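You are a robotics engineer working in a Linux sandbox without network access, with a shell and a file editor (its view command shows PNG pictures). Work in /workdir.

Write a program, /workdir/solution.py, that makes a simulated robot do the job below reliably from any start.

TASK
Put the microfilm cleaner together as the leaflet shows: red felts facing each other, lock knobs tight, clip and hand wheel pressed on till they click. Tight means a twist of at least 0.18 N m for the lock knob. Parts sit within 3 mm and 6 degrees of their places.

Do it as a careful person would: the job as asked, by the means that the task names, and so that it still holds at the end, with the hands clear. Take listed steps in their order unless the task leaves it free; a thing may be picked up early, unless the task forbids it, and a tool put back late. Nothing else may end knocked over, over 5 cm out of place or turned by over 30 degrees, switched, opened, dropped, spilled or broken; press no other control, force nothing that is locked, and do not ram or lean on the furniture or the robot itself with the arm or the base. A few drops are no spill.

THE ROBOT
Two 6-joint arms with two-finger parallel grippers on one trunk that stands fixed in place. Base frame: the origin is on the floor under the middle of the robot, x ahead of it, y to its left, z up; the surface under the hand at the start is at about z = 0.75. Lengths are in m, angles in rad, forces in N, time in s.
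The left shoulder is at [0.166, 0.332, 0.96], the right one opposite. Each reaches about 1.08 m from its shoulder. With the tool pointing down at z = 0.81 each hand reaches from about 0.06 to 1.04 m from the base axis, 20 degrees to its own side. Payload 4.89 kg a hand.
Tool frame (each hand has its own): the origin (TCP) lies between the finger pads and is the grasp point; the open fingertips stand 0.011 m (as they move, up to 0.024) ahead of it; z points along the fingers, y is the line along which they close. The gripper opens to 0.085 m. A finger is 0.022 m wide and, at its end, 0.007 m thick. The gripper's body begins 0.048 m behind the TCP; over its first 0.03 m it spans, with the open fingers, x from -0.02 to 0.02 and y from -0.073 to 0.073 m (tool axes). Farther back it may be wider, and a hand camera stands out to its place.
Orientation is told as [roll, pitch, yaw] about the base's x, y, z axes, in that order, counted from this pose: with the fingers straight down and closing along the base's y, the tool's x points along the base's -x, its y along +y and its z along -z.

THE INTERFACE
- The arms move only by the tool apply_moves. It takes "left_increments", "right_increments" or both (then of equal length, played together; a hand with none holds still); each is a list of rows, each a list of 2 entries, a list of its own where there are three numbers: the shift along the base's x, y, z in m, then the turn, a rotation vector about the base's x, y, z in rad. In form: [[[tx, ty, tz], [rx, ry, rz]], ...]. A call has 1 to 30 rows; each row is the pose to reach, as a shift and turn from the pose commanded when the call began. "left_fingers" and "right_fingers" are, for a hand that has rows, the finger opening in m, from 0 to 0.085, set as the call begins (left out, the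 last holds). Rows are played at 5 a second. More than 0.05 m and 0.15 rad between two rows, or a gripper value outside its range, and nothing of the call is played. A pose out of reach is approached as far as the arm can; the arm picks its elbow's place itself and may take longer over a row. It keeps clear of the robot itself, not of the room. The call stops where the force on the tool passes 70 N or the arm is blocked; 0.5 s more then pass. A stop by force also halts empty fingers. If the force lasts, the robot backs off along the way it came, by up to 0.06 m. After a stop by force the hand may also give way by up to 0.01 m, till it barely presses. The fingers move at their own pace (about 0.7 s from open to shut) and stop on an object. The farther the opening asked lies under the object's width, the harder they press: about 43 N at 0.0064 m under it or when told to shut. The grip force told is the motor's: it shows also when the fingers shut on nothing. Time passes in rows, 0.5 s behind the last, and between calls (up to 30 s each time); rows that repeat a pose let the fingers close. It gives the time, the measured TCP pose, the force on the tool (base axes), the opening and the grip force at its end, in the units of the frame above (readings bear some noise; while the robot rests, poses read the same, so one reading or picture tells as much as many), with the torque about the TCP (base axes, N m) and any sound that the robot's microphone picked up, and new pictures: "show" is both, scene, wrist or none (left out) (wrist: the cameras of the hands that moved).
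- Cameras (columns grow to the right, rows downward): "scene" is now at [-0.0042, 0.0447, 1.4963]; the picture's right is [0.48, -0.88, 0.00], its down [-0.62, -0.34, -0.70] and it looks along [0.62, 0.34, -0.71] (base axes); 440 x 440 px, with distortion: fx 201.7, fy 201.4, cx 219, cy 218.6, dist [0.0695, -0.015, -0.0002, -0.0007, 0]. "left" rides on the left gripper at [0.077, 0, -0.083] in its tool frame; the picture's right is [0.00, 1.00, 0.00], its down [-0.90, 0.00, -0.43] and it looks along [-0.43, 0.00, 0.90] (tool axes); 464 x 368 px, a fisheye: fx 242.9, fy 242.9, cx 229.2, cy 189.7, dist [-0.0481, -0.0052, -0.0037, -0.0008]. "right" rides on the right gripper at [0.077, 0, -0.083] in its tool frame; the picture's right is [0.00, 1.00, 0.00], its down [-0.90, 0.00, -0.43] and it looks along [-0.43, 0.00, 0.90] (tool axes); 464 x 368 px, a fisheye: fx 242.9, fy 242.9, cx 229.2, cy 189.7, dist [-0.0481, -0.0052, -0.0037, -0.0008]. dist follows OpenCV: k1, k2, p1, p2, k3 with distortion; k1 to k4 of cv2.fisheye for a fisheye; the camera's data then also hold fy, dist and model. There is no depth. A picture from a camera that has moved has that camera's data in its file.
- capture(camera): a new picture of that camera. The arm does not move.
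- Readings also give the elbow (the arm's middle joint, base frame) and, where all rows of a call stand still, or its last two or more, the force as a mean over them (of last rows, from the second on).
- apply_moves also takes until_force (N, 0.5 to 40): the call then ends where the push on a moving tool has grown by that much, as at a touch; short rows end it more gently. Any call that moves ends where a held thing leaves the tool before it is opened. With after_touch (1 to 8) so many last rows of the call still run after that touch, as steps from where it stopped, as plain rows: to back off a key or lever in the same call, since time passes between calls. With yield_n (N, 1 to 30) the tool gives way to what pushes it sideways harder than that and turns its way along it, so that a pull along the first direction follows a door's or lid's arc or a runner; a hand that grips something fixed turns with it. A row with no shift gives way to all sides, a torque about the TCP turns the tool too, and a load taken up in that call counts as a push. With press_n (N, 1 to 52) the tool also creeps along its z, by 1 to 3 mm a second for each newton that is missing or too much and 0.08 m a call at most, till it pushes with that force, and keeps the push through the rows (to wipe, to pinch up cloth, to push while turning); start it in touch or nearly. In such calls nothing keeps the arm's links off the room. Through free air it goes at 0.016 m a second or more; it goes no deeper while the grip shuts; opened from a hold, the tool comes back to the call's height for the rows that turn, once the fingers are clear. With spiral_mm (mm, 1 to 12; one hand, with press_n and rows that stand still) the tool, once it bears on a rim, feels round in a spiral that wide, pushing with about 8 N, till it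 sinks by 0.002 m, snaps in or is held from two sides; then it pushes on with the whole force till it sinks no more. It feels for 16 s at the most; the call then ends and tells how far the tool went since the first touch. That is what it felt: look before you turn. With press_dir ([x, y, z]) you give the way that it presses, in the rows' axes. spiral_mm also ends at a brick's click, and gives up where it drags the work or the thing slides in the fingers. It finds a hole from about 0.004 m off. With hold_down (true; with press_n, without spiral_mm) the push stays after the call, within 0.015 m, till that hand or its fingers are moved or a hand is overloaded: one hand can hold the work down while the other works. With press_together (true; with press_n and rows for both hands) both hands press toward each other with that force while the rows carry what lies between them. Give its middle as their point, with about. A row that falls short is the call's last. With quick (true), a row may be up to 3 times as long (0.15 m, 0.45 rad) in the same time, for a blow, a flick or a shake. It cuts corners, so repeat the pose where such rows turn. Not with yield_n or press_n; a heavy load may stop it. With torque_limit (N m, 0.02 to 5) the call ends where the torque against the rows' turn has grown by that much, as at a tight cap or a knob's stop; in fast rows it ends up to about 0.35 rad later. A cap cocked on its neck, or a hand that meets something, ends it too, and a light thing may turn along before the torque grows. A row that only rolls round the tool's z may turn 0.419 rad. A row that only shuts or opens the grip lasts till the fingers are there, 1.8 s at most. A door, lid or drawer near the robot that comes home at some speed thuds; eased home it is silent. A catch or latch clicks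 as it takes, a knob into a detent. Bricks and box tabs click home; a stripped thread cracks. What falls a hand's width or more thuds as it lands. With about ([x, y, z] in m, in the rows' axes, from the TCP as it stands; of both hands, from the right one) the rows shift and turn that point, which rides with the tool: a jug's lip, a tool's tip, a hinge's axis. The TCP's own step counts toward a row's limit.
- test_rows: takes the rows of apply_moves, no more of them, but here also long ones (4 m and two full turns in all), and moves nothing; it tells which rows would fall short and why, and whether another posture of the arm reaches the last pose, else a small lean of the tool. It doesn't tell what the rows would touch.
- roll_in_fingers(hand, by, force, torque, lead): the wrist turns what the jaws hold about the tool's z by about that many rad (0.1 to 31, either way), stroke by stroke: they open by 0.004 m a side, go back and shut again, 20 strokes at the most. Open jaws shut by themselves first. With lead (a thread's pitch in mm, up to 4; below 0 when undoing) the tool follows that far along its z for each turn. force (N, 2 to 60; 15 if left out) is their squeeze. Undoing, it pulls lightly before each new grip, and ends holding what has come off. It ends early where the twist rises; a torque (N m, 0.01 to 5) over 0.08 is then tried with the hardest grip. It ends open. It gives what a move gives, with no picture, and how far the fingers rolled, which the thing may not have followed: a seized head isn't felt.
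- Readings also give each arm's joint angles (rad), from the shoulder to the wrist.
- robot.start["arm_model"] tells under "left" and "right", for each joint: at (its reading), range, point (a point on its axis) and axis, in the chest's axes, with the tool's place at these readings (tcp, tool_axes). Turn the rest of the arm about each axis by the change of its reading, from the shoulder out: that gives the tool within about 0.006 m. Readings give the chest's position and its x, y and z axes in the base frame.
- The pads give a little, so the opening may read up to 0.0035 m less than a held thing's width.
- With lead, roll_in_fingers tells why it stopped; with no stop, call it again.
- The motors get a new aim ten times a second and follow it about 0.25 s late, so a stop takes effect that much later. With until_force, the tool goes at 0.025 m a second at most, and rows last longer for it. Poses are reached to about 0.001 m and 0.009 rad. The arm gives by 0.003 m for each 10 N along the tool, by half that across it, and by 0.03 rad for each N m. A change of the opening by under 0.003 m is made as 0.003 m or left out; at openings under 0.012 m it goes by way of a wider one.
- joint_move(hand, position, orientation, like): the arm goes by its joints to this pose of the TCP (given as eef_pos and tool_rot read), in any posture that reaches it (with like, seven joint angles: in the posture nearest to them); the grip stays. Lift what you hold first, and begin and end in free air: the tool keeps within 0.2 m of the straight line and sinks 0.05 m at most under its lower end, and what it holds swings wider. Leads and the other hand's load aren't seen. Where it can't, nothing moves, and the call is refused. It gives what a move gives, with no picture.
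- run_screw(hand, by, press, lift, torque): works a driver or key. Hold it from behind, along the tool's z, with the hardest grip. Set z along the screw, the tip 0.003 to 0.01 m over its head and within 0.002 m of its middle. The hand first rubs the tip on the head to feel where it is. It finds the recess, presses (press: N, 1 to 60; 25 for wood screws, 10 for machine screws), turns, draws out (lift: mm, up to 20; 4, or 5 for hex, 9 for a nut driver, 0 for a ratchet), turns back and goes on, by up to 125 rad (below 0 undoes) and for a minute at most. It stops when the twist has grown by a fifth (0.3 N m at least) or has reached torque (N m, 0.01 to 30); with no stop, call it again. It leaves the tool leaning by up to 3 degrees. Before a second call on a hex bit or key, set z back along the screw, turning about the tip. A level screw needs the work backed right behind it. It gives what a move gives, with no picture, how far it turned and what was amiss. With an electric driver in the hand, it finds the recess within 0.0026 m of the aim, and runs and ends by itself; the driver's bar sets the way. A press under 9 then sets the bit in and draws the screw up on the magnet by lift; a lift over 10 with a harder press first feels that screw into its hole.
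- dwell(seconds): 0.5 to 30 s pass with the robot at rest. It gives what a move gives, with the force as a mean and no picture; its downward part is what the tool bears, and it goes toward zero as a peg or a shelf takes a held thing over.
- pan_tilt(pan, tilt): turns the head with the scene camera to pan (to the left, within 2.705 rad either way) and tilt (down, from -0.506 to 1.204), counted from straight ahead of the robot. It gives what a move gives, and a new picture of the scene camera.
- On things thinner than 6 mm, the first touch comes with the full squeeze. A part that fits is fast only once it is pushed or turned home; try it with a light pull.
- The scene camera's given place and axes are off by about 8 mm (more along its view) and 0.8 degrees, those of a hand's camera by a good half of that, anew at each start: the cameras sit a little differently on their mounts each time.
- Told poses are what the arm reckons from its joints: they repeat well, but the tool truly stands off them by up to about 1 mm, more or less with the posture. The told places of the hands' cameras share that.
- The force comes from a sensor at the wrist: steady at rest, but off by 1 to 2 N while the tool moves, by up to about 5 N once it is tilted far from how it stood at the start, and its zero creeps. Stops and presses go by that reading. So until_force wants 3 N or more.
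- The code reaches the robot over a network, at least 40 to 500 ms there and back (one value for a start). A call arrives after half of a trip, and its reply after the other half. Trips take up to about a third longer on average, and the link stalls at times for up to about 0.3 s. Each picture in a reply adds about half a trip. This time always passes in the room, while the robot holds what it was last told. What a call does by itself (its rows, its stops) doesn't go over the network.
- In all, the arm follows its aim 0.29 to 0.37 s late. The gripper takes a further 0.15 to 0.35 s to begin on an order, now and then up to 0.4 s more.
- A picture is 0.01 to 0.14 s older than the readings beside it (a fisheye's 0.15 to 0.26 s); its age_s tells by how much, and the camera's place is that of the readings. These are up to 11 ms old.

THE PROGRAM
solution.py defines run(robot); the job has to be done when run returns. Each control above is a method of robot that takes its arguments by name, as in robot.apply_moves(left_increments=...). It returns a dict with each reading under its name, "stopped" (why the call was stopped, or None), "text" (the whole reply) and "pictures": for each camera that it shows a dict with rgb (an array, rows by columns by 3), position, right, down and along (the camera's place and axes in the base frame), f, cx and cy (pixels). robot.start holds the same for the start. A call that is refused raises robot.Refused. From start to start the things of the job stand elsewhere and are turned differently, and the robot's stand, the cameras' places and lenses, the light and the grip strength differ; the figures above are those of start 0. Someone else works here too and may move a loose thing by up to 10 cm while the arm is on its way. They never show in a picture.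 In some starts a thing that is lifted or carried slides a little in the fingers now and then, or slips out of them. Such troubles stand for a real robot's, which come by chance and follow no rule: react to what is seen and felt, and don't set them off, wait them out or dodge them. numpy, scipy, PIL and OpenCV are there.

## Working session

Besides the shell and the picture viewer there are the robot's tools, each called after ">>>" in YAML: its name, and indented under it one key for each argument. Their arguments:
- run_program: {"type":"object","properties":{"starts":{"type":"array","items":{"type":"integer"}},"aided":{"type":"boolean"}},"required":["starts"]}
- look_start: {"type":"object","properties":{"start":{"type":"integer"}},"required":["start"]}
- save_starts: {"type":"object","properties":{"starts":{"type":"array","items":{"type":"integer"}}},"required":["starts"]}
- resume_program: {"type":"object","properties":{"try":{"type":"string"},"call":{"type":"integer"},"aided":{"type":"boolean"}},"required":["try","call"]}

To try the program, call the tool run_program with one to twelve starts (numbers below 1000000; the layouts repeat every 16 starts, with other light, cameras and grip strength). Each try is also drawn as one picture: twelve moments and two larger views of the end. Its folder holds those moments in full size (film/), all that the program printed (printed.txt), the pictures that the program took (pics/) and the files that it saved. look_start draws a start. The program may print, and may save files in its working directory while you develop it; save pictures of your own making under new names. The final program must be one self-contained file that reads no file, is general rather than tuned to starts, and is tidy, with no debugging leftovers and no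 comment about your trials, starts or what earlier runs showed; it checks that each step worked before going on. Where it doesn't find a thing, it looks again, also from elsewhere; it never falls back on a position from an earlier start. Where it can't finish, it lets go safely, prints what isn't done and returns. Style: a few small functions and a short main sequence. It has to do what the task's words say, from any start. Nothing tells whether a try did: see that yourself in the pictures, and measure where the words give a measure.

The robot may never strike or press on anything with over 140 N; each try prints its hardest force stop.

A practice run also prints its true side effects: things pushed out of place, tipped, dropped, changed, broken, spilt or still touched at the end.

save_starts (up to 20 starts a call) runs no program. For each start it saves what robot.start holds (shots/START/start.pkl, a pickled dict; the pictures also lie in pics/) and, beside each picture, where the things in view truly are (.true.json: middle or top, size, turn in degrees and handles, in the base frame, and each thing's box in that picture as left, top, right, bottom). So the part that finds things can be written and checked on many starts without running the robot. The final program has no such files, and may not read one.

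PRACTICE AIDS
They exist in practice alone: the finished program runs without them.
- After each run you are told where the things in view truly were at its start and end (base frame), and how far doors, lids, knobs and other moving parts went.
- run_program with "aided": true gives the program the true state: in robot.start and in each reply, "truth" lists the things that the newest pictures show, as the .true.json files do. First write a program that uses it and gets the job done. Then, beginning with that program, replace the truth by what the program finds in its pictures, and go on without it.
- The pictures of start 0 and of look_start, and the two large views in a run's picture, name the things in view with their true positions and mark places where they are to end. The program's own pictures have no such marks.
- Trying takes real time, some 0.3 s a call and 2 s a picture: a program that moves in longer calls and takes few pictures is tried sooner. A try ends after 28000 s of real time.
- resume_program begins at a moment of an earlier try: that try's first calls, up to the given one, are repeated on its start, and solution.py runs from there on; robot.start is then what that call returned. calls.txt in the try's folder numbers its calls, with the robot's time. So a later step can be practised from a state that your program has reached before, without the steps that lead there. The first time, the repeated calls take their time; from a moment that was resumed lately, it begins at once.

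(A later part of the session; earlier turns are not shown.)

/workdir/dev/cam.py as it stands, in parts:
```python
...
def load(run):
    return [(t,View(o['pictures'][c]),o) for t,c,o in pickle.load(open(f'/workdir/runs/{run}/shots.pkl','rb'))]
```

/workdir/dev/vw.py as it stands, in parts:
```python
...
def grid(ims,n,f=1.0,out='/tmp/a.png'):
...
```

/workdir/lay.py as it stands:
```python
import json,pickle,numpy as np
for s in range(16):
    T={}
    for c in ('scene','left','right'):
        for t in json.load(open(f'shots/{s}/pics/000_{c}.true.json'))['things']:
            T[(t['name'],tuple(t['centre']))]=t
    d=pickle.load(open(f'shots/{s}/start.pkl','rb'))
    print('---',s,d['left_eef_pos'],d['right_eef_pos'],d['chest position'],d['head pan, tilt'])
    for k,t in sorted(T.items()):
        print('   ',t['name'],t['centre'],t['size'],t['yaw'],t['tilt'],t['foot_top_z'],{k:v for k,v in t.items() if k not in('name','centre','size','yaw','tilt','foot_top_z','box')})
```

```bash
cd /workdir; python3 lay.py; cat dev/e7.py; cat dev/vw.py
```

```text
--- 0 [0.393, 0.613, 1.0458] [0.4728, 0.0356, 1.1071] [0.0, -0.0001, 0.96] [0.499, 0.791]
    cleaner deck [0.66, 0.45, 0.79] [0.32, 0.18, 0.08] -90.0 0 [0.75, 0.83] {}
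    dust roller [0.574, 0.742, 0.769] [0.034, 0.034, 0.039] -138.0 0 [0.75, 0.789] {}
    empty core [0.66, 0.8, 0.767] [0.05, 0.05, 0.035] -84.0 0 [0.75, 0.785] {}
    felt pad block [0.573, 0.226, 0.77] [0.03, 0.02, 0.041] 165.0 0 [0.75, 0.791] {}
    felt pad block [0.661, 0.041, 0.77] [0.03, 0.02, 0.041] 31.0 0 [0.75, 0.791] {}
    film platter [0.75, 0.143, 0.769] [0.1, 0.1, 0.039] -54.0 0 [0.75, 0.789] {}
    film platter [0.908, 0.858, 0.769] [0.1, 0.1, 0.039] 105.0 0 [0.75, 0.789] {}
    film roll [0.491, 0.044, 0.767] [0.057, 0.057, 0.035] 169.0 0 [0.75, 0.785] {}
    guide roller [0.633, 0.858, 0.77] [0.024, 0.024, 0.041] -70.0 0 [0.75, 0.791] {}
    hand wheel [0.926, 0.13, 0.77] [0.05, 0.05, 0.04] -60.0 0 [0.75, 0.79] {}
    lock knob [0.432, 0.191, 0.759] [0.032, 0.032, 0.018] -23.0 0 [0.75, 0.768] {}
    lock knob [0.919, 0.723, 0.759] [0.032, 0.032, 0.018] -88.0 0 [0.75, 0.768] {}
    pad clip [0.749, 0.745, 0.756] [0.096, 0.028, 0.012] -78.0 0 [0.75, 0.762] {}
--- 1 [0.4966, 0.4964, 1.0419] [0.5582, 0.0521, 1.0623] [-0.0001, 0.0, 0.9601] [0.421, 0.946]
    cleaner deck [0.61, 0.3, 0.79] [0.32, 0.18, 0.08] -90.0 0 [0.75, 0.83] {}
    dust roller [0.763, 0.755, 0.769] [0.034, 0.034, 0.039] 7.0 0 [0.75, 0.789] {}
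    empty core [0.644, 0.568, 0.767] [0.05, 0.05, 0.035] 101.0 0 [0.75, 0.785] {}
    felt pad block [0.435, 0.097, 0.77] [0.03, 0.02, 0.041] -23.0 0 [0.75, 0.791] {}
    felt pad block [0.718, 0.027, 0.77] [0.03, 0.02, 0.041] -7.0 0 [0.75, 0.791] {}
    film platter [0.413, 0.614, 0.769] [0.1, 0.1, 0.039] 2.0 0 [0.75, 0.789] {}
    film platter [0.612, -0.071, 0.769] [0.1, 0.1, 0.039] -86.0 0 [0.75, 0.789] {}
    film roll [0.766, -0.063, 0.767] [0.057, 0.057, 0.035] -51.0 0 [0.75, 0.785] {}
    guide roller [0.854, 0.641, 0.77] [0.024, 0.024, 0.041] -143.0 0 [0.75, 0.791] {}
    hand wheel [0.637, 0.084, 0.77] [0.05, 0.05, 0.04] -160.0 0 [0.75, 0.79] {}
    leaflet [0.816, 0.293, 0.883] [0.42, 0.193, 0.265] -89.0 0 [0.75, 1.015] {}
    lock knob [0.578, -0.182, 0.759] [0.032, 0.032, 0.018] -143.0 0 [0.75, 0.768] {}
    lock knob [0.631, 0.693, 0.759] [0.032, 0.032, 0.018] -117.0 0 [0.75, 0.768] {}
    pad clip [0.751, 0.605, 0.756] [0.096, 0.028, 0.012] 41.0 0 [0.75, 0.762] {}
--- 2 [0.3779, 0.5584, 1.0576] [0.5582, 0.0497, 1.066] [-0.0001, 0.0001, 0.96] [0.447, 0.942]
    cleaner deck [0.61, 0.4, 0.79] [0.32, 0.18, 0.08] -90.0 0 [0.75, 0.83] {}
    dust roller [0.893, 0.731, 0.769] [0.034, 0.034, 0.039] 58.0 0 [0.75, 0.789] {}
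    empty core [0.478, 0.822, 0.767] [0.05, 0.05, 0.035] -37.0 0 [0.75, 0.785] {}
    felt pad block [0.509, -0.004, 0.77] [0.03, 0.02, 0.041] -22.0 0 [0.75, 0.791] {}
    felt pad block [0.656, 0.168, 0.77] [0.03, 0.02, 0.041] 173.0 0 [0.75, 0.791] {}
    film platter [0.635, 0.695, 0.769] [0.1, 0.1, 0.039] -97.0 0 [0.75, 0.789] {}
    film platter [0.788, -0.007, 0.769] [0.1, 0.1, 0.039] 1.0 0 [0.75, 0.789] {}
    film roll [0.666, -0.015, 0.767] [0.057, 0.057, 0.035] 18.0 0 [0.75, 0.785] {}
    guide roller [0.661, 0.828, 0.77] [0.024, 0.024, 0.041] -112.0 0 [0.75, 0.791] {}
    hand wheel [0.659, 0.076, 0.77] [0.05, 0.05, 0.04] -157.0 0 [0.75, 0.79] {}
    lock knob [0.465, 0.603, 0.759] [0.032, 0.032, 0.018] 72.0 0 [0.75, 0.768] {}
    lock knob [0.588, 0.179, 0.759] [0.032, 0.032, 0.018] 143.0 0 [0.75, 0.768] {}
    pad clip [0.52, 0.715, 0.756] [0.096, 0.028, 0.012] -46.0 0 [0.75, 0.762] {}
--- 3 [0.46, 0.4722, 1.0831] [0.4686, 0.0727, 1.0414] [0.0, -0.0, 0.9601] [0.496, 0.824]
    cleaner deck [0.61, 0.4, 0.79] [0.32, 0.18, 0.08] -90.0 0 [0.75, 0.83] {}
    dust roller [0.663, 0.86, 0.769] [0.034, 0.034, 0.039] -171.0 0 [0.75, 0.789] {}
    empty core [0.433, 0.54, 0.767] [0.05, 0.05, 0.035] -177.0 0 [0.75, 0.785] {}
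    felt pad block [0.685, -0.048, 0.77] [0.03, 0.02, 0.041] -4.0 0 [0.75, 0.791] {}
    felt pad block [0.886, 0.131, 0.77] [0.03, 0.02, 0.041] 104.0 0 [0.75, 0.791] {}
    film platter [0.677, 0.724, 0.769] [0.1, 0.1, 0.039] -120.0 0 [0.75, 0.789] {}
    film platter [0.683, 0.098, 0.769] [0.1, 0.1, 0.039] -63.0 0 [0.75, 0.789] {}
    film roll [0.447, 0.3, 0.767] [0.057, 0.057, 0.035] 128.0 0 [0.75, 0.785] {}
    guide roller [0.47, 0.786, 0.77] [0.024, 0.024, 0.041] -153.0 0 [0.75, 0.791] {}
    hand wheel [0.571, 0.021, 0.77] [0.05, 0.05, 0.04] -10.0 0 [0.75, 0.79] {}
    leaflet [0.829, 0.4, 0.883] [0.42, 0.193, 0.265] -90.0 0 [0.75, 1.015] {}
    lock knob [0.825, -0.011, 0.759] [0.032, 0.032, 0.018] -142.0 0 [0.75, 0.768] {}
    lock knob [0.875, 0.665, 0.759] [0.032, 0.032, 0.018] -164.0 0 [0.75, 0.768] {}
    pad clip [0.76, 0.906, 0.756] [0.096, 0.028, 0.012] -139.0 0 [0.75, 0.762] {}
--- 4 [0.4543, 0.5729, 1.0038] [0.5563, 0.0693, 1.0424] [-0.0001, 0.0001, 0.9599] [0.389, 0.873]
    cleaner deck [0.66, 0.35, 0.79] [0.32, 0.18, 0.08] -90.0 0 [0.75, 0.83] {}
    dust roller [0.714, 0.625, 0.769] [0.034, 0.034, 0.039] -110.0 0 [0.75, 0.789] {}
    empty core [0.697, 0.777, 0.767] [0.05, 0.05, 0.035] -62.0 0 [0.75, 0.785] {}
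    felt pad block [0.603, -0.102, 0.77] [0.03, 0.02, 0.041] 162.0 0 [0.75, 0.791] {}
    felt pad block [0.648, -0.038, 0.77] [0.03, 0.02, 0.041] 105.0 0 [0.75, 0.791] {}
    film platter [0.442, 0.117, 0.769] [0.1, 0.1, 0.039] -91.0 0 [0.75, 0.789] {}
    film platter [0.592, 0.628, 0.769] [0.1, 0.1, 0.039] -176.0 0 [0.75, 0.789] {}
    film roll [0.699, 0.119, 0.767] [0.057, 0.057, 0.035] -149.0 0 [0.75, 0.785] {}
    guide roller [0.867, 0.615, 0.77] [0.024, 0.024, 0.041] -87.0 0 [0.75, 0.791] {}
    hand wheel [0.842, -0.023, 0.77] [0.05, 0.05, 0.04] 159.0 0 [0.75, 0.79] {}
    lock knob [0.807, -0.157, 0.759] [0.032, 0.032, 0.018] -144.0 0 [0.75, 0.768] {}
    lock knob [0.848, 0.696, 0.759] [0.032, 0.032, 0.018] 75.0 0 [0.75, 0.768] {}
    pad clip [0.515, 0.755, 0.756] [0.096, 0.028, 0.012] -105.0 0 [0.75, 0.762] {}
--- 5 [0.3742, 0.56, 1.099] [0.4744, 0.0085, 1.1069] [-0.0001, -0.0, 0.9601] [0.321, 0.791]
    dust roller [0.615, 0.64, 0.769] [0.034, 0.034, 0.039] 58.0 0 [0.75, 0.789] {}
    empty core [0.918, 0.694, 0.767] [0.05, 0.05, 0.035] -29.0 0 [0.75, 0.785] {}
    felt pad block [0.756, 0.024, 0.77] [0.03, 0.02, 0.041] -17.0 0 [0.75, 0.791] {}
    felt pad block [0.869, 0.035, 0.77] [0.03, 0.02, 0.041] 85.0 0 [0.75, 0.791] {}
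    film platter [0.706, 0.149, 0.769] [0.1, 0.1, 0.039] -62.0 0 [0.75, 0.789] {}
    film platter [0.797, 0.687, 0.769] [0.1, 0.1, 0.039] -82.0 0 [0.75, 0.789] {}
    film roll [0.604, -0.009, 0.767] [0.057, 0.057, 0.035] -56.0 0 [0.75, 0.785] {}
    guide roller [0.882, 0.78, 0.77] [0.024, 0.024, 0.041] 110.0 0 [0.75, 0.791] {}
    hand wheel [0.831, -0.033, 0.77] [0.05, 0.05, 0.04] 111.0 0 [0.75, 0.79] {}
    lock knob [0.467, 0.21, 0.759] [0.032, 0.032, 0.018] -160.0 0 [0.75, 0.768] {}
    lock knob [0.777, 0.877, 0.759] [0.032, 0.032, 0.018] -149.0 0 [0.75, 0.768] {}
    pad clip [0.68, 0.789, 0.756] [0.096, 0.028, 0.012] -21.0 0 [0.75, 0.762] {}
--- 6 [0.5046, 0.5193, 1.05] [0.5594, -0.0271, 1.0576] [0.0, -0.0001, 0.9601] [0.419, 0.867]
    cleaner deck [0.61, 0.3, 0.79] [0.32, 0.18, 0.08] -90.0 0 [0.75, 0.83] {}
    dust roller [0.703, 0.784, 0.769] [0.034, 0.034, 0.039] 67.0 0 [0.75, 0.789] {}
    empty core [0.864, 0.593, 0.767] [0.05, 0.05, 0.035] -129.0 0 [0.75, 0.785] {}
    felt pad block [0.442, -0.103, 0.77] [0.03, 0.02, 0.041] -178.0 0 [0.75, 0.791] {}
    felt pad block [0.807, -0.035, 0.77] [0.03, 0.02, 0.041] -6.0 0 [0.75, 0.791] {}
    film platter [0.486, 0.727, 0.769] [0.1, 0.1, 0.039] 115.0 0 [0.75, 0.789] {}
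    film platter [0.692, -0.017, 0.769] [0.1, 0.1, 0.039] -95.0 0 [0.75, 0.789] {}
    film roll [0.473, 0.071, 0.767] [0.057, 0.057, 0.035] 150.0 0 [0.75, 0.785] {}
    guide roller [0.691, 0.536, 0.77] [0.024, 0.024, 0.041] 158.0 0 [0.75, 0.791] {}
    hand wheel [0.535, -0.019, 0.77] [0.05, 0.05, 0.04] 114.0 0 [0.75, 0.79] {}
    leaflet [0.829, 0.3, 0.883] [0.42, 0.193, 0.265] -90.0 0 [0.75, 1.015] {}
    lock knob [0.63, 0.549, 0.759] [0.032, 0.032, 0.018] 37.0 0 [0.75, 0.768] {}
    lock knob [0.78, -0.157, 0.759] [0.032, 0.032, 0.018] -106.0 0 [0.75, 0.768] {}
    pad clip [0.699, 0.633, 0.756] [0.096, 0.028, 0.012] -136.0 0 [0.75, 0.762] {}
--- 7 [0.5396, 0.4979, 1.0826] [0.5607, -0.0015, 1.0501] [0.0001, 0.0001, 0.9599] [0.302, 0.813]
    cleaner deck [0.61, 0.3, 0.79] [0.32, 0.18, 0.08] -90.0 0 [0.75, 0.83] {}
    dust roller [0.673, 0.63, 0.769] [0.034, 0.034, 0.039] -43.0 0 [0.75, 0.789] {}
    empty core [0.865, 0.555, 0.767] [0.05, 0.05, 0.035] 2.0 0 [0.75, 0.785] {}
    felt pad block [0.512, -0.06, 0.77] [0.03, 0.02, 0.041] -63.0 0 [0.75, 0.791] {}
    felt pad block [0.682, -0.194, 0.77] [0.03, 0.02, 0.041] 112.0 0 [0.75, 0.791] {}
    film platter [0.62, 0.011, 0.769] [0.1, 0.1, 0.039] 60.0 0 [0.75, 0.789] {}
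    film platter [0.855, 0.694, 0.769] [0.1, 0.1, 0.039] -21.0 0 [0.75, 0.789] {}
    film roll [0.421, -0.074, 0.767] [0.057, 0.057, 0.035] 25.0 0 [0.75, 0.785] {}
    guide roller [0.72, 0.722, 0.77] [0.024, 0.024, 0.041] 38.0 0 [0.75, 0.791] {}
    hand wheel [0.769, -0.043, 0.77] [0.05, 0.05, 0.04] -129.0 0 [0.75, 0.79] {}
    leaflet [0.819, 0.282, 0.883] [0.42, 0.193, 0.265] -90.0 0 [0.75, 1.015] {}
    lock knob [0.458, 0.551, 0.759] [0.032, 0.032, 0.018] 134.0 0 [0.75, 0.768] {}
    lock knob [0.847, -0.087, 0.759] [0.032, 0.032, 0.018] 161.0 0 [0.75, 0.768] {}
    pad clip [0.377, 0.497, 0.756] [0.096, 0.028, 0.012] 78.0 0 [0.75, 0.762] {}
--- 8 [0.4166, 0.4948, 1.0427] [0.4655, 0.0912, 1.025] [-0.0, -0.0, 0.9598] [0.382, 0.798]
    cleaner deck [0.66, 0.35, 0.79] [0.32, 0.18, 0.08] -90.0 0 [0.75, 0.83] {}
    dust roller [0.555, 0.761, 0.769] [0.034, 0.034, 0.039] 6.0 0 [0.75, 0.789] {}
    empty core [0.899, 0.793, 0.767] [0.05, 0.05, 0.035] -111.0 0 [0.75, 0.785] {}
    felt pad block [0.509, 0.229, 0.77] [0.03, 0.02, 0.041] -79.0 0 [0.75, 0.791] {}
    felt pad block [0.658, 0.091, 0.77] [0.03, 0.02, 0.041] 127.0 0 [0.75, 0.791] {}
    film platter [0.691, 0.583, 0.769] [0.1, 0.1, 0.039] -85.0 0 [0.75, 0.789] {}
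    film platter [0.748, 0.034, 0.769] [0.1, 0.1, 0.039] -80.0 0 [0.75, 0.789] {}
    film roll [0.509, 0.032, 0.767] [0.057, 0.057, 0.035] -1.0 0 [0.75, 0.785] {}
    guide roller [0.922, 0.607, 0.77] [0.024, 0.024, 0.041] -100.0 0 [0.75, 0.791] {}
    hand wheel [0.852, -0.099, 0.77] [0.05, 0.05, 0.04] 127.0 0 [0.75, 0.79] {}
    lock knob [0.686, 0.791, 0.759] [0.032, 0.032, 0.018] 94.0 0 [0.75, 0.768] {}
    lock knob [0.857, 0.074, 0.759] [0.032, 0.032, 0.018] 152.0 0 [0.75, 0.768] {}
    pad clip [0.766, 0.73, 0.756] [0.096, 0.028, 0.012] -175.0 0 [0.75, 0.762] {}
--- 9 [0.487, 0.5124, 1.048] [0.5559, 0.073, 1.0461] [-0.0, 0.0, 0.96] [0.466, 0.852]
    cleaner deck [0.61, 0.4, 0.79] [0.32, 0.18, 0.08] -90.0 0 [0.75, 0.83] {}
    dust roller [0.647, 0.794, 0.769] [0.034, 0.034, 0.039] 161.0 0 [0.75, 0.789] {}
    empty core [0.451, 0.85, 0.767] [0.05, 0.05, 0.035] 83.0 0 [0.75, 0.785] {}
    felt pad block [0.625, 0.072, 0.77] [0.03, 0.02, 0.041] 152.0 0 [0.75, 0.791] {}
    felt pad block [0.73, 0.055, 0.77] [0.03, 0.02, 0.041] 82.0 0 [0.75, 0.791] {}
    film platter [0.502, 0.652, 0.769] [0.1, 0.1, 0.039] -119.0 0 [0.75, 0.789] {}
    film platter [0.784, -0.058, 0.769] [0.1, 0.1, 0.039] -155.0 0 [0.75, 0.789] {}
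    film roll [0.487, 0.151, 0.767] [0.057, 0.057, 0.035] -82.0 0 [0.75, 0.785] {}
    guide roller [0.695, 0.649, 0.77] [0.024, 0.024, 0.041] -53.0 0 [0.75, 0.791] {}
    hand wheel [0.492, 0.069, 0.77] [0.05, 0.05, 0.04] -98.0 0 [0.75, 0.79] {}
    leaflet [0.822, 0.379, 0.883] [0.42, 0.193, 0.265] -92.0 0 [0.75, 1.015] {}
    lock knob [0.526, 0.778, 0.759] [0.032, 0.032, 0.018] -15.0 0 [0.75, 0.768] {}
    lock knob [0.677, 0.17, 0.759] [0.032, 0.032, 0.018] 95.0 0 [0.75, 0.768] {}
    pad clip [0.749, 0.857, 0.756] [0.096, 0.028, 0.012] -87.0 0 [0.75, 0.762] {}
--- 10 [0.3806, 0.5228, 1.0784] [0.4727, 0.0433, 1.0082] [0.0002, -0.0002, 0.96] [0.435, 0.838]
    cleaner deck [0.61, 0.4, 0.79] [0.32, 0.18, 0.08] -90.0 0 [0.75, 0.83] {}
    dust roller [0.428, 0.656, 0.769] [0.034, 0.034, 0.039] 175.0 0 [0.75, 0.789] {}
    empty core [0.544, 0.795, 0.767] [0.05, 0.05, 0.035] 69.0 0 [0.75, 0.785] {}
    felt pad block [0.621, -0.016, 0.77] [0.03, 0.02, 0.041] 104.0 0 [0.75, 0.791] {}
    felt pad block [0.76, 0.105, 0.77] [0.03, 0.02, 0.041] -148.0 0 [0.75, 0.791] {}
    film platter [0.665, 0.075, 0.769] [0.1, 0.1, 0.039] -102.0 0 [0.75, 0.789] {}
    film platter [0.699, 0.678, 0.769] [0.1, 0.1, 0.039] -90.0 0 [0.75, 0.789] {}
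    film roll [0.544, -0.069, 0.767] [0.057, 0.057, 0.035] 133.0 0 [0.75, 0.785] {}
    guide roller [0.661, 0.801, 0.77] [0.024, 0.024, 0.041] 178.0 0 [0.75, 0.791] {}
    hand wheel [0.42, 0.261, 0.77] [0.05, 0.05, 0.04] 45.0 0 [0.75, 0.79] {}
    lock knob [0.792, 0.745, 0.759] [0.032, 0.032, 0.018] 52.0 0 [0.75, 0.768] {}
    lock knob [0.83, 0.064, 0.759] [0.032, 0.032, 0.018] -73.0 0 [0.75, 0.768] {}
    pad clip [0.575, 0.921, 0.756] [0.096, 0.028, 0.012] 13.0 0 [0.75, 0.762] {}
--- 11 [0.5009, 0.5209, 1.0948] [0.5595, 0.0196, 1.0807] [-0.0001, -0.0003, 0.96] [0.433, 0.841]
    cleaner deck [0.61, 0.4, 0.79] [0.32, 0.18, 0.08] -90.0 0 [0.75, 0.83] {}
    dust roller [0.601, 0.876, 0.769] [0.034, 0.034, 0.039] -102.0 0 [0.75, 0.789] {}
    empty core [0.462, 0.681, 0.767] [0.05, 0.05, 0.035] -106.0 0 [0.75, 0.785] {}
    felt pad block [0.497, 0.198, 0.77] [0.03, 0.02, 0.041] -130.0 0 [0.75, 0.791] {}
    felt pad block [0.826, 0.048, 0.77] [0.03, 0.02, 0.041] -43.0 0 [0.75, 0.791] {}
    film platter [0.629, 0.085, 0.769] [0.1, 0.1, 0.039] -74.0 0 [0.75, 0.789] {}
    film platter [0.695, 0.672, 0.769] [0.1, 0.1, 0.039] -110.0 0 [0.75, 0.789] {}
    film roll [0.486, 0.044, 0.767] [0.057, 0.057, 0.035] -14.0 0 [0.75, 0.785] {}
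    guide roller [0.564, 0.629, 0.77] [0.024, 0.024, 0.041] 10.0 0 [0.75, 0.791] {}
    hand wheel [0.753, 0.059, 0.77] [0.05, 0.05, 0.04] 109.0 0 [0.75, 0.79] {}
    leaflet [0.829, 0.4, 0.883] [0.42, 0.193, 0.265] -90.0 0 [0.75, 1.015] {}
    lock knob [0.747, -0.016, 0.759] [0.032, 0.032, 0.018] -65.0 0 [0.75, 0.768] {}
    lock knob [0.871, 0.719, 0.759] [0.032, 0.032, 0.018] -157.0 0 [0.75, 0.768] {}
    pad clip [0.678, 0.846, 0.756] [0.096, 0.028, 0.012] 94.0 0 [0.75, 0.762] {}
--- 12 [0.4345, 0.5265, 1.0803] [0.5601, 0.0386, 1.0191] [-0.0001, -0.0, 0.9599] [0.412, 0.845]
    cleaner deck [0.61, 0.4, 0.79] [0.32, 0.18, 0.08] -90.0 0 [0.75, 0.83] {}
    dust roller [0.449, 0.577, 0.769] [0.034, 0.034, 0.039] -150.0 0 [0.75, 0.789] {}
    empty core [0.533, 0.743, 0.767] [0.05, 0.05, 0.035] 12.0 0 [0.75, 0.785] {}
    felt pad block [0.632, 0.095, 0.77] [0.03, 0.02, 0.041] 12.0 0 [0.75, 0.791] {}
    felt pad block [0.637, -0.017, 0.77] [0.03, 0.02, 0.041] -66.0 0 [0.75, 0.791] {}
    film platter [0.495, 0.129, 0.769] [0.1, 0.1, 0.039] 108.0 0 [0.75, 0.789] {}
    film platter [0.688, 0.688, 0.769] [0.1, 0.1, 0.039] -3.0 0 [0.75, 0.789] {}
    film roll [0.757, 0.016, 0.767] [0.057, 0.057, 0.035] 131.0 0 [0.75, 0.785] {}
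    guide roller [0.888, 0.706, 0.77] [0.024, 0.024, 0.041] -28.0 0 [0.75, 0.791] {}
    hand wheel [0.789, 0.107, 0.77] [0.05, 0.05, 0.04] 94.0 0 [0.75, 0.79] {}
    lock knob [0.57, 0.857, 0.759] [0.032, 0.032, 0.018] -20.0 0 [0.75, 0.768] {}
    lock knob [0.704, -0.077, 0.759] [0.032, 0.032, 0.018] -158.0 0 [0.75, 0.768] {}
    pad clip [0.765, 0.887, 0.756] [0.096, 0.028, 0.012] 130.0 0 [0.75, 0.762] {}
--- 13 [0.4533, 0.5668, 1.0362] [0.5582, 0.0542, 1.0426] [0.0, -0.0001, 0.9599] [0.374, 0.906]
    cleaner deck [0.66, 0.35, 0.79] [0.32, 0.18, 0.08] -90.0 0 [0.75, 0.83] {}
    dust roller [0.742, 0.727, 0.769] [0.034, 0.034, 0.039] -42.0 0 [0.75, 0.789] {}
    empty core [0.838, 0.629, 0.767] [0.05, 0.05, 0.035] -73.0 0 [0.75, 0.785] {}
    felt pad block [0.51, 0.133, 0.77] [0.03, 0.02, 0.041] -163.0 0 [0.75, 0.791] {}
    felt pad block [0.856, 0.045, 0.77] [0.03, 0.02, 0.041] -73.0 0 [0.75, 0.791] {}
    film platter [0.724, 0.09, 0.769] [0.1, 0.1, 0.039] -78.0 0 [0.75, 0.789] {}
    film platter [0.724, 0.624, 0.769] [0.1, 0.1, 0.039] -102.0 0 [0.75, 0.789] {}
    film roll [0.489, 0.044, 0.767] [0.057, 0.057, 0.035] -26.0 0 [0.75, 0.785] {}
    guide roller [0.621, 0.736, 0.77] [0.024, 0.024, 0.041] 39.0 0 [0.75, 0.791] {}
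    hand wheel [0.821, -0.084, 0.77] [0.05, 0.05, 0.04] 70.0 0 [0.75, 0.79] {}
    lock knob [0.564, -0.028, 0.759] [0.032, 0.032, 0.018] -23.0 0 [0.75, 0.768] {}
    lock knob [0.782, 0.808, 0.759] [0.032, 0.032, 0.018] 8.0 0 [0.75, 0.768] {}
    pad clip [0.529, 0.655, 0.756] [0.096, 0.028, 0.012] 157.0 0 [0.75, 0.762] {}
--- 14 [0.4006, 0.5487, 1.0619] [0.5548, 0.0813, 1.0336] [0.0001, 0.0001, 0.9601] [0.38, 0.763]
    cleaner deck [0.66, 0.35, 0.79] [0.32, 0.18, 0.08] -90.0 0 [0.75, 0.83] {}
    dust roller [0.764, 0.637, 0.769] [0.034, 0.034, 0.039] 136.0 0 [0.75, 0.789] {}
    empty core [0.525, 0.76, 0.767] [0.05, 0.05, 0.035] -21.0 0 [0.75, 0.785] {}
    felt pad block [0.621, 0.144, 0.77] [0.03, 0.02, 0.041] -116.0 0 [0.75, 0.791] {}
    felt pad block [0.825, -0.037, 0.77] [0.03, 0.02, 0.041] -77.0 0 [0.75, 0.791] {}
    film platter [0.783, 0.056, 0.769] [0.1, 0.1, 0.039] -78.0 0 [0.75, 0.789] {}
    film platter [0.854, 0.747, 0.769] [0.1, 0.1, 0.039] -163.0 0 [0.75, 0.789] {}
    film roll [0.78, -0.148, 0.767] [0.057, 0.057, 0.035] 39.0 0 [0.75, 0.785] {}
    guide roller [0.501, 0.669, 0.77] [0.024, 0.024, 0.041] -121.0 0 [0.75, 0.791] {}
    hand wheel [0.685, -0.105, 0.77] [0.05, 0.05, 0.04] -117.0 0 [0.75, 0.79] {}
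    lock knob [0.567, 0.069, 0.759] [0.032, 0.032, 0.018] 125.0 0 [0.75, 0.768] {}
    lock knob [0.616, 0.611, 0.759] [0.032, 0.032, 0.018] -74.0 0 [0.75, 0.768] {}
    pad clip [0.624, 0.841, 0.756] [0.096, 0.028, 0.012] -94.0 0 [0.75, 0.762] {}
--- 15 [0.311, 0.7828, 1.0409] [0.3829, 0.063, 1.0913] [0.0001, -0.0001, 0.96] [0.398, 0.84]
    dust roller [0.451, 0.687, 0.769] [0.034, 0.034, 0.039] 179.0 0 [0.75, 0.789] {}
    empty core [0.552, 0.749, 0.767] [0.05, 0.05, 0.035] -111.0 0 [0.75, 0.785] {}
    felt pad block [0.589, 0.04, 0.77] [0.03, 0.02, 0.041] 130.0 0 [0.75, 0.791] {}
    felt pad block [0.659, 0.078, 0.77] [0.03, 0.02, 0.041] 54.0 0 [0.75, 0.791] {}
    film platter [0.717, 0.697, 0.769] [0.1, 0.1, 0.039] -108.0 0 [0.75, 0.789] {}
    film platter [0.824, 0.028, 0.769] [0.1, 0.1, 0.039] -25.0 0 [0.75, 0.789] {}
    film roll [0.635, -0.093, 0.767] [0.057, 0.057, 0.035] -139.0 0 [0.75, 0.785] {}
    guide roller [0.698, 0.802, 0.77] [0.024, 0.024, 0.041] -115.0 0 [0.75, 0.791] {}
    hand wheel [0.395, 0.253, 0.77] [0.05, 0.05, 0.04] 19.0 0 [0.75, 0.79] {}
    lock knob [0.434, 0.511, 0.759] [0.032, 0.032, 0.018] -125.0 0 [0.75, 0.768] {}
    lock knob [0.474, 0.159, 0.759] [0.032, 0.032, 0.018] -133.0 0 [0.75, 0.768] {}
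    pad clip [0.8, 0.902, 0.756] [0.096, 0.028, 0.012] -172.0 0 [0.75, 0.762] {}
def spin(L,by,step,**kw):
    n=int(np.ceil(abs(by)/step))
    rows=[[[0,0,-0.001*abs(by)/6.283*k/n*kw.get('lead',0)],[0,0,by*k/n]] for k in range(1,n+1)]
    kw.pop('lead',None)
    L.last=L.r.apply_moves(left_increments=rows,**kw); L.sync()
def ky(o): return [(t['centre'][2],t['yaw']) for t in o['truth'] if t['name']=='lock knob' and t['centre'][2]>0.8]
def run(robot):
    L=H(robot,'left')
    L.go(rpy=[0,0,L.last['left_tool_rot'][2]],fingers=0.04); snap(robot,'left')
    spin(L,4.4,0.41); show(L,'back'); print(ky(L.last))
    L.go(fingers=0.030); show(L,'grip')
    spin(L,-4.4,0.41,lead=1,torque_limit=0.15); show(L,'turn'); print(ky(L.last))
    L.go(fingers=0.04); show(L,'open')
    spin(L,4.4,0.41); show(L,'back'); print(ky(L.last))
    L.go(fingers=0.0); show(L,'grip')
    spin(L,-2.4,0.2,lead=1,torque_limit=0.15); show(L,'turn'); print(ky(L.last))
    for k in range(20):
        spin(L,-0.1,0.05); o=L.last
        print(o['clock'],o['left_tool_rot'],o['left_ft_torque'],ky(o),o.get('heard'),o['stopped'], robot.dwell(seconds=0.5)['left_ft_torque'])
        if o.get('heard'): break
    dump()
import pickle,numpy as np,cv2
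def grid(ims,n,f=1.0,out='/tmp/a.png'):
    ims=list(ims)
    h=max(i.shape[0] for i in ims); w=max(i.shape[1] for i in ims)
    ims=[np.pad(i,((0,h-i.shape[0]),(0,w-i.shape[1]),(0,0))) for i in ims]
    while len(ims)%n: ims.append(ims[0]*0)
    a=np.vstack([np.hstack(ims[i:i+n]) for i in range(0,len(ims),n)])
    a=np.ascontiguousarray(a[:,:,::-1])
    if f!=1: a=cv2.resize(a,None,fx=f,fy=f,interpolation=cv2.INTER_CUBIC)
    cv2.imwrite(out,a)
```

View /workdir/start0/pics/000_scene.png

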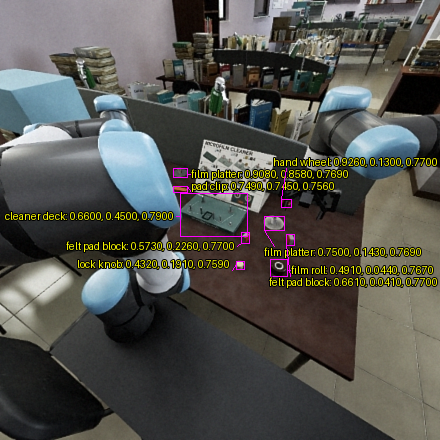

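```bash
cd /workdir; python3 - <<'E'
import sys; sys.path.insert(0,'dev')
from vw import *
ims=[cv2.imread(f'shots/{s}/pics/000_scene.png')[:,:,::-1] for s in range(16)]
grid(ims,4,1.0,'/tmp/a.png')
ims=[cv2.imread(f'shots/{s}/pics/000_left.png')[:,:,::-1] for s in range(16)]
grid(ims,4,1.0,'/tmp/b.png')
d=pickle.load(open('shots/0/start.pkl','rb'))
print(d.keys()); print(d['arm_model']); print({k:v for k,v in d['pictures']['scene'].items() if k!='rgb'})
E
cat shots/3/pics/000_scene.true.json | head -60
```

```text
dict_keys(['stopped', 'text', 'clock', 'left_eef_pos', 'left_tool_rot', 'left_force', 'left_ft_torque', 'left_opening', 'left_grip_force', 'left_joint angles', 'left_elbow', 'right_eef_pos', 'right_tool_rot', 'right_force', 'right_ft_torque', 'right_opening', 'right_grip_force', 'right_joint angles', 'right_elbow', 'chest position', 'chest axes', 'head pan, tilt', 'pictures', 'arm_model'])
{'left': {'at': [-0.88, -0.29356, 0.0, 2.06734, 1.7736, 1.57062, -0.88069], 'range': [[-2.96706, 2.96706], [-1.65806, 1.95477], [0.0, 0.0], [0.03491, 2.86234], [-1.15192, 4.76475], [-2.96706, 2.96706], [-3.05433, 3.05433]], 'point': [[0.06, 0.42, 0.0], [0.1664, 0.3321, 0.0], [0.1664, 0.3321, 0.0], [-0.013, 0.3207, 0.4068], [0.2317, 0.6167, 0.3278], [0.3296, 0.5358, 0.3278], [0.3933, 0.6128, 0.2278]], 'axis': [[0.0, 0.0, -1.0], [-0.7708, 0.6371, 0.0], [0.0, 0.0, 0.0], [-0.7708, 0.6371, 0.0], [0.7708, -0.6371, 0.0], [0.6371, 0.7708, -0.0001], [-0.0001, 0.0002, 1.0]], 'slides': [False, False, False, False, False, False, False], 'tcp': [0.3933, 0.6128, 0.0858], 'tool_axes': [[-1.0, 0.0007, -0.0001], [0.0007, 1.0, -0.0002], [0.0001, -0.0002, -1.0]]}, 'right': {'at': [0.61453, 0.25796, 0.0, 1.36904, 1.62717, 1.5708, 0.61418], 'range': [[-2.96706, 2.96706], [-1.65806, 1.95477], [0.0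, 0.0], [0.03491, 2.86234], [-1.15192, 4.76475], [-2.96706, 2.96706], [-3.05433, 3.05433]], 'point': [[0.06, -0.42, 0.0], [-0.0196, -0.3072, 0.0], [-0.0196, -0.3072, 0.0], [0.1445, -0.3518, 0.4109], [0.4643, -0.1261, 0.389], [0.3911, -0.0223, 0.389], [0.4728, 0.0353, 0.289]], 'axis': [[0.0, 0.0, 1.0], [-0.5766, 0.817, 0.0], [0.0, 0.0, 0.0], [-0.5766, 0.817, 0.0], [0.5766, -0.817, 0.0], [-0.817, -0.5766, -0.0003], [0.0002, 0.0002, -1.0]], 'slides': [False, False, False, False, False, False, False], 'tcp': [0.4728, 0.0353, 0.147], 'tool_axes': [[-1.0, -0.0004, -0.0002], [-0.0004, 1.0, 0.0002], [0.0002, 0.0002, -1.0]]}}
{'position': array([-0.0042,  0.0447,  1.4963]), 'right': array([ 0.4796, -0.8775,  0.    ]), 'down': array([-0.6242, -0.3412, -0.7028]), 'along': array([ 0.6167,  0.3371, -0.7113]), 'f': 201.7, 'cx': 219.0, 'cy': 218.6, 'fy': 201.4, 'dist': array([ 0.0695, -0.015 , -0.0002, -0.0007,  0.    ]), 'model': 'radial', 'age_s': 0.052}
{"time_s": 0.0, "things": [{"name": "film platter", "centre": [0.677, 0.724, 0.769], "size": [0.1, 0.1, 0.039], "yaw": -120.0, "tilt": 0, "foot_top_z": [0.75, 0.789], "box": [163, 182, 180, 195]}, {"name": "film platter", "centre": [0.683, 0.098, 0.769], "size": [0.1, 0.1, 0.039], "yaw": -63.0, "tilt": 0, "foot_top_z": [0.75, 0.789], "box": [264, 219, 285, 234]}, {"name": "film roll", "centre": [0.447, 0.3, 0.767], "size": [0.057, 0.057, 0.035], "yaw": 128.0, "tilt": 0, "foot_top_z": [0.75, 0.785], "box": [210, 235, 222, 249]}, {"name": "empty core", "centre": [0.433, 0.54, 0.767], "size": [0.05, 0.05, 0.035], "yaw": -177.0, "tilt": 0, "foot_top_z": [0.75, 0.785], "box": [166, 219, 177, 232]}, {"name": "guide roller", "centre": [0.47, 0.786, 0.77], "size": [0.024, 0.024, 0.041], "yaw": -153.0, "tilt": 0, "foot_top_z": [0.75, 0.791]},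 {"name": "dust roller", "centre": [0.663, 0.86, 0.769], "size": [0.034, 0.034, 0.039], "yaw": -171.0, "tilt": 0, "foot_top_z": [0.75, 0.789], "box": [148, 177, 155, 185]}, {"name": "felt pad block", "centre": [0.886, 0.131, 0.77], "size": [0.03, 0.02, 0.041], "yaw": 104.0, "tilt": 0, "foot_top_z": [0.75, 0.791]}, {"name": "felt pad block", "centre": [0.685, -0.048, 0.77], "size": [0.03, 0.02, 0.041], "yaw": -4.0, "tilt": 0, "foot_top_z": [0.75, 0.791], "box": [302, 229, 311, 240]}, {"name": "lock knob", "centre": [0.875, 0.665, 0.759], "size": [0.032, 0.032, 0.018], "yaw": -164.0, "tilt": 0, "foot_top_z": [0.75, 0.768]}, {"name": "lock knob", "centre": [0.825, -0.011, 0.759], "size": [0.032, 0.032, 0.018], "yaw": -142.0, "tilt": 0, "foot_top_z": [0.75, 0.768]}, {"name": "pad clip", "centre": [0.76, 0.906, 0.756], "size": [0.096, 0.028, 0.012], "yaw": -139.0, "tilt": 0, "foot_top_z": [0.75, 0.762], "box": [155, 167, 159, 178]}, {"name": "hand wheel", "centre": [0.571, 0.021, 0.77], "size": [0.05, 0.05, 0.04], "yaw": -10.0, "tilt": 0, "foot_top_z": [0.75, 0.79], "box": [278, 240, 290, 253]}, {"name": "cleaner deck", "centre": [0.61, 0.4, 0.79], "size": [0.32, 0.18, 0.08], "yaw": -90.0, "tilt": 0, "foot_top_z": [0.75, 0.83], "box": [179, 192, 249, 237]}, {"name": "leaflet", "centre": [0.829, 0.4, 0.883], "size": [0.42, 0.193, 0.265], "yaw": -90.0, "tilt": 0, "foot_top_z": [0.75, 1.015], "box": [193, 135, 281, 213]}]}
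```

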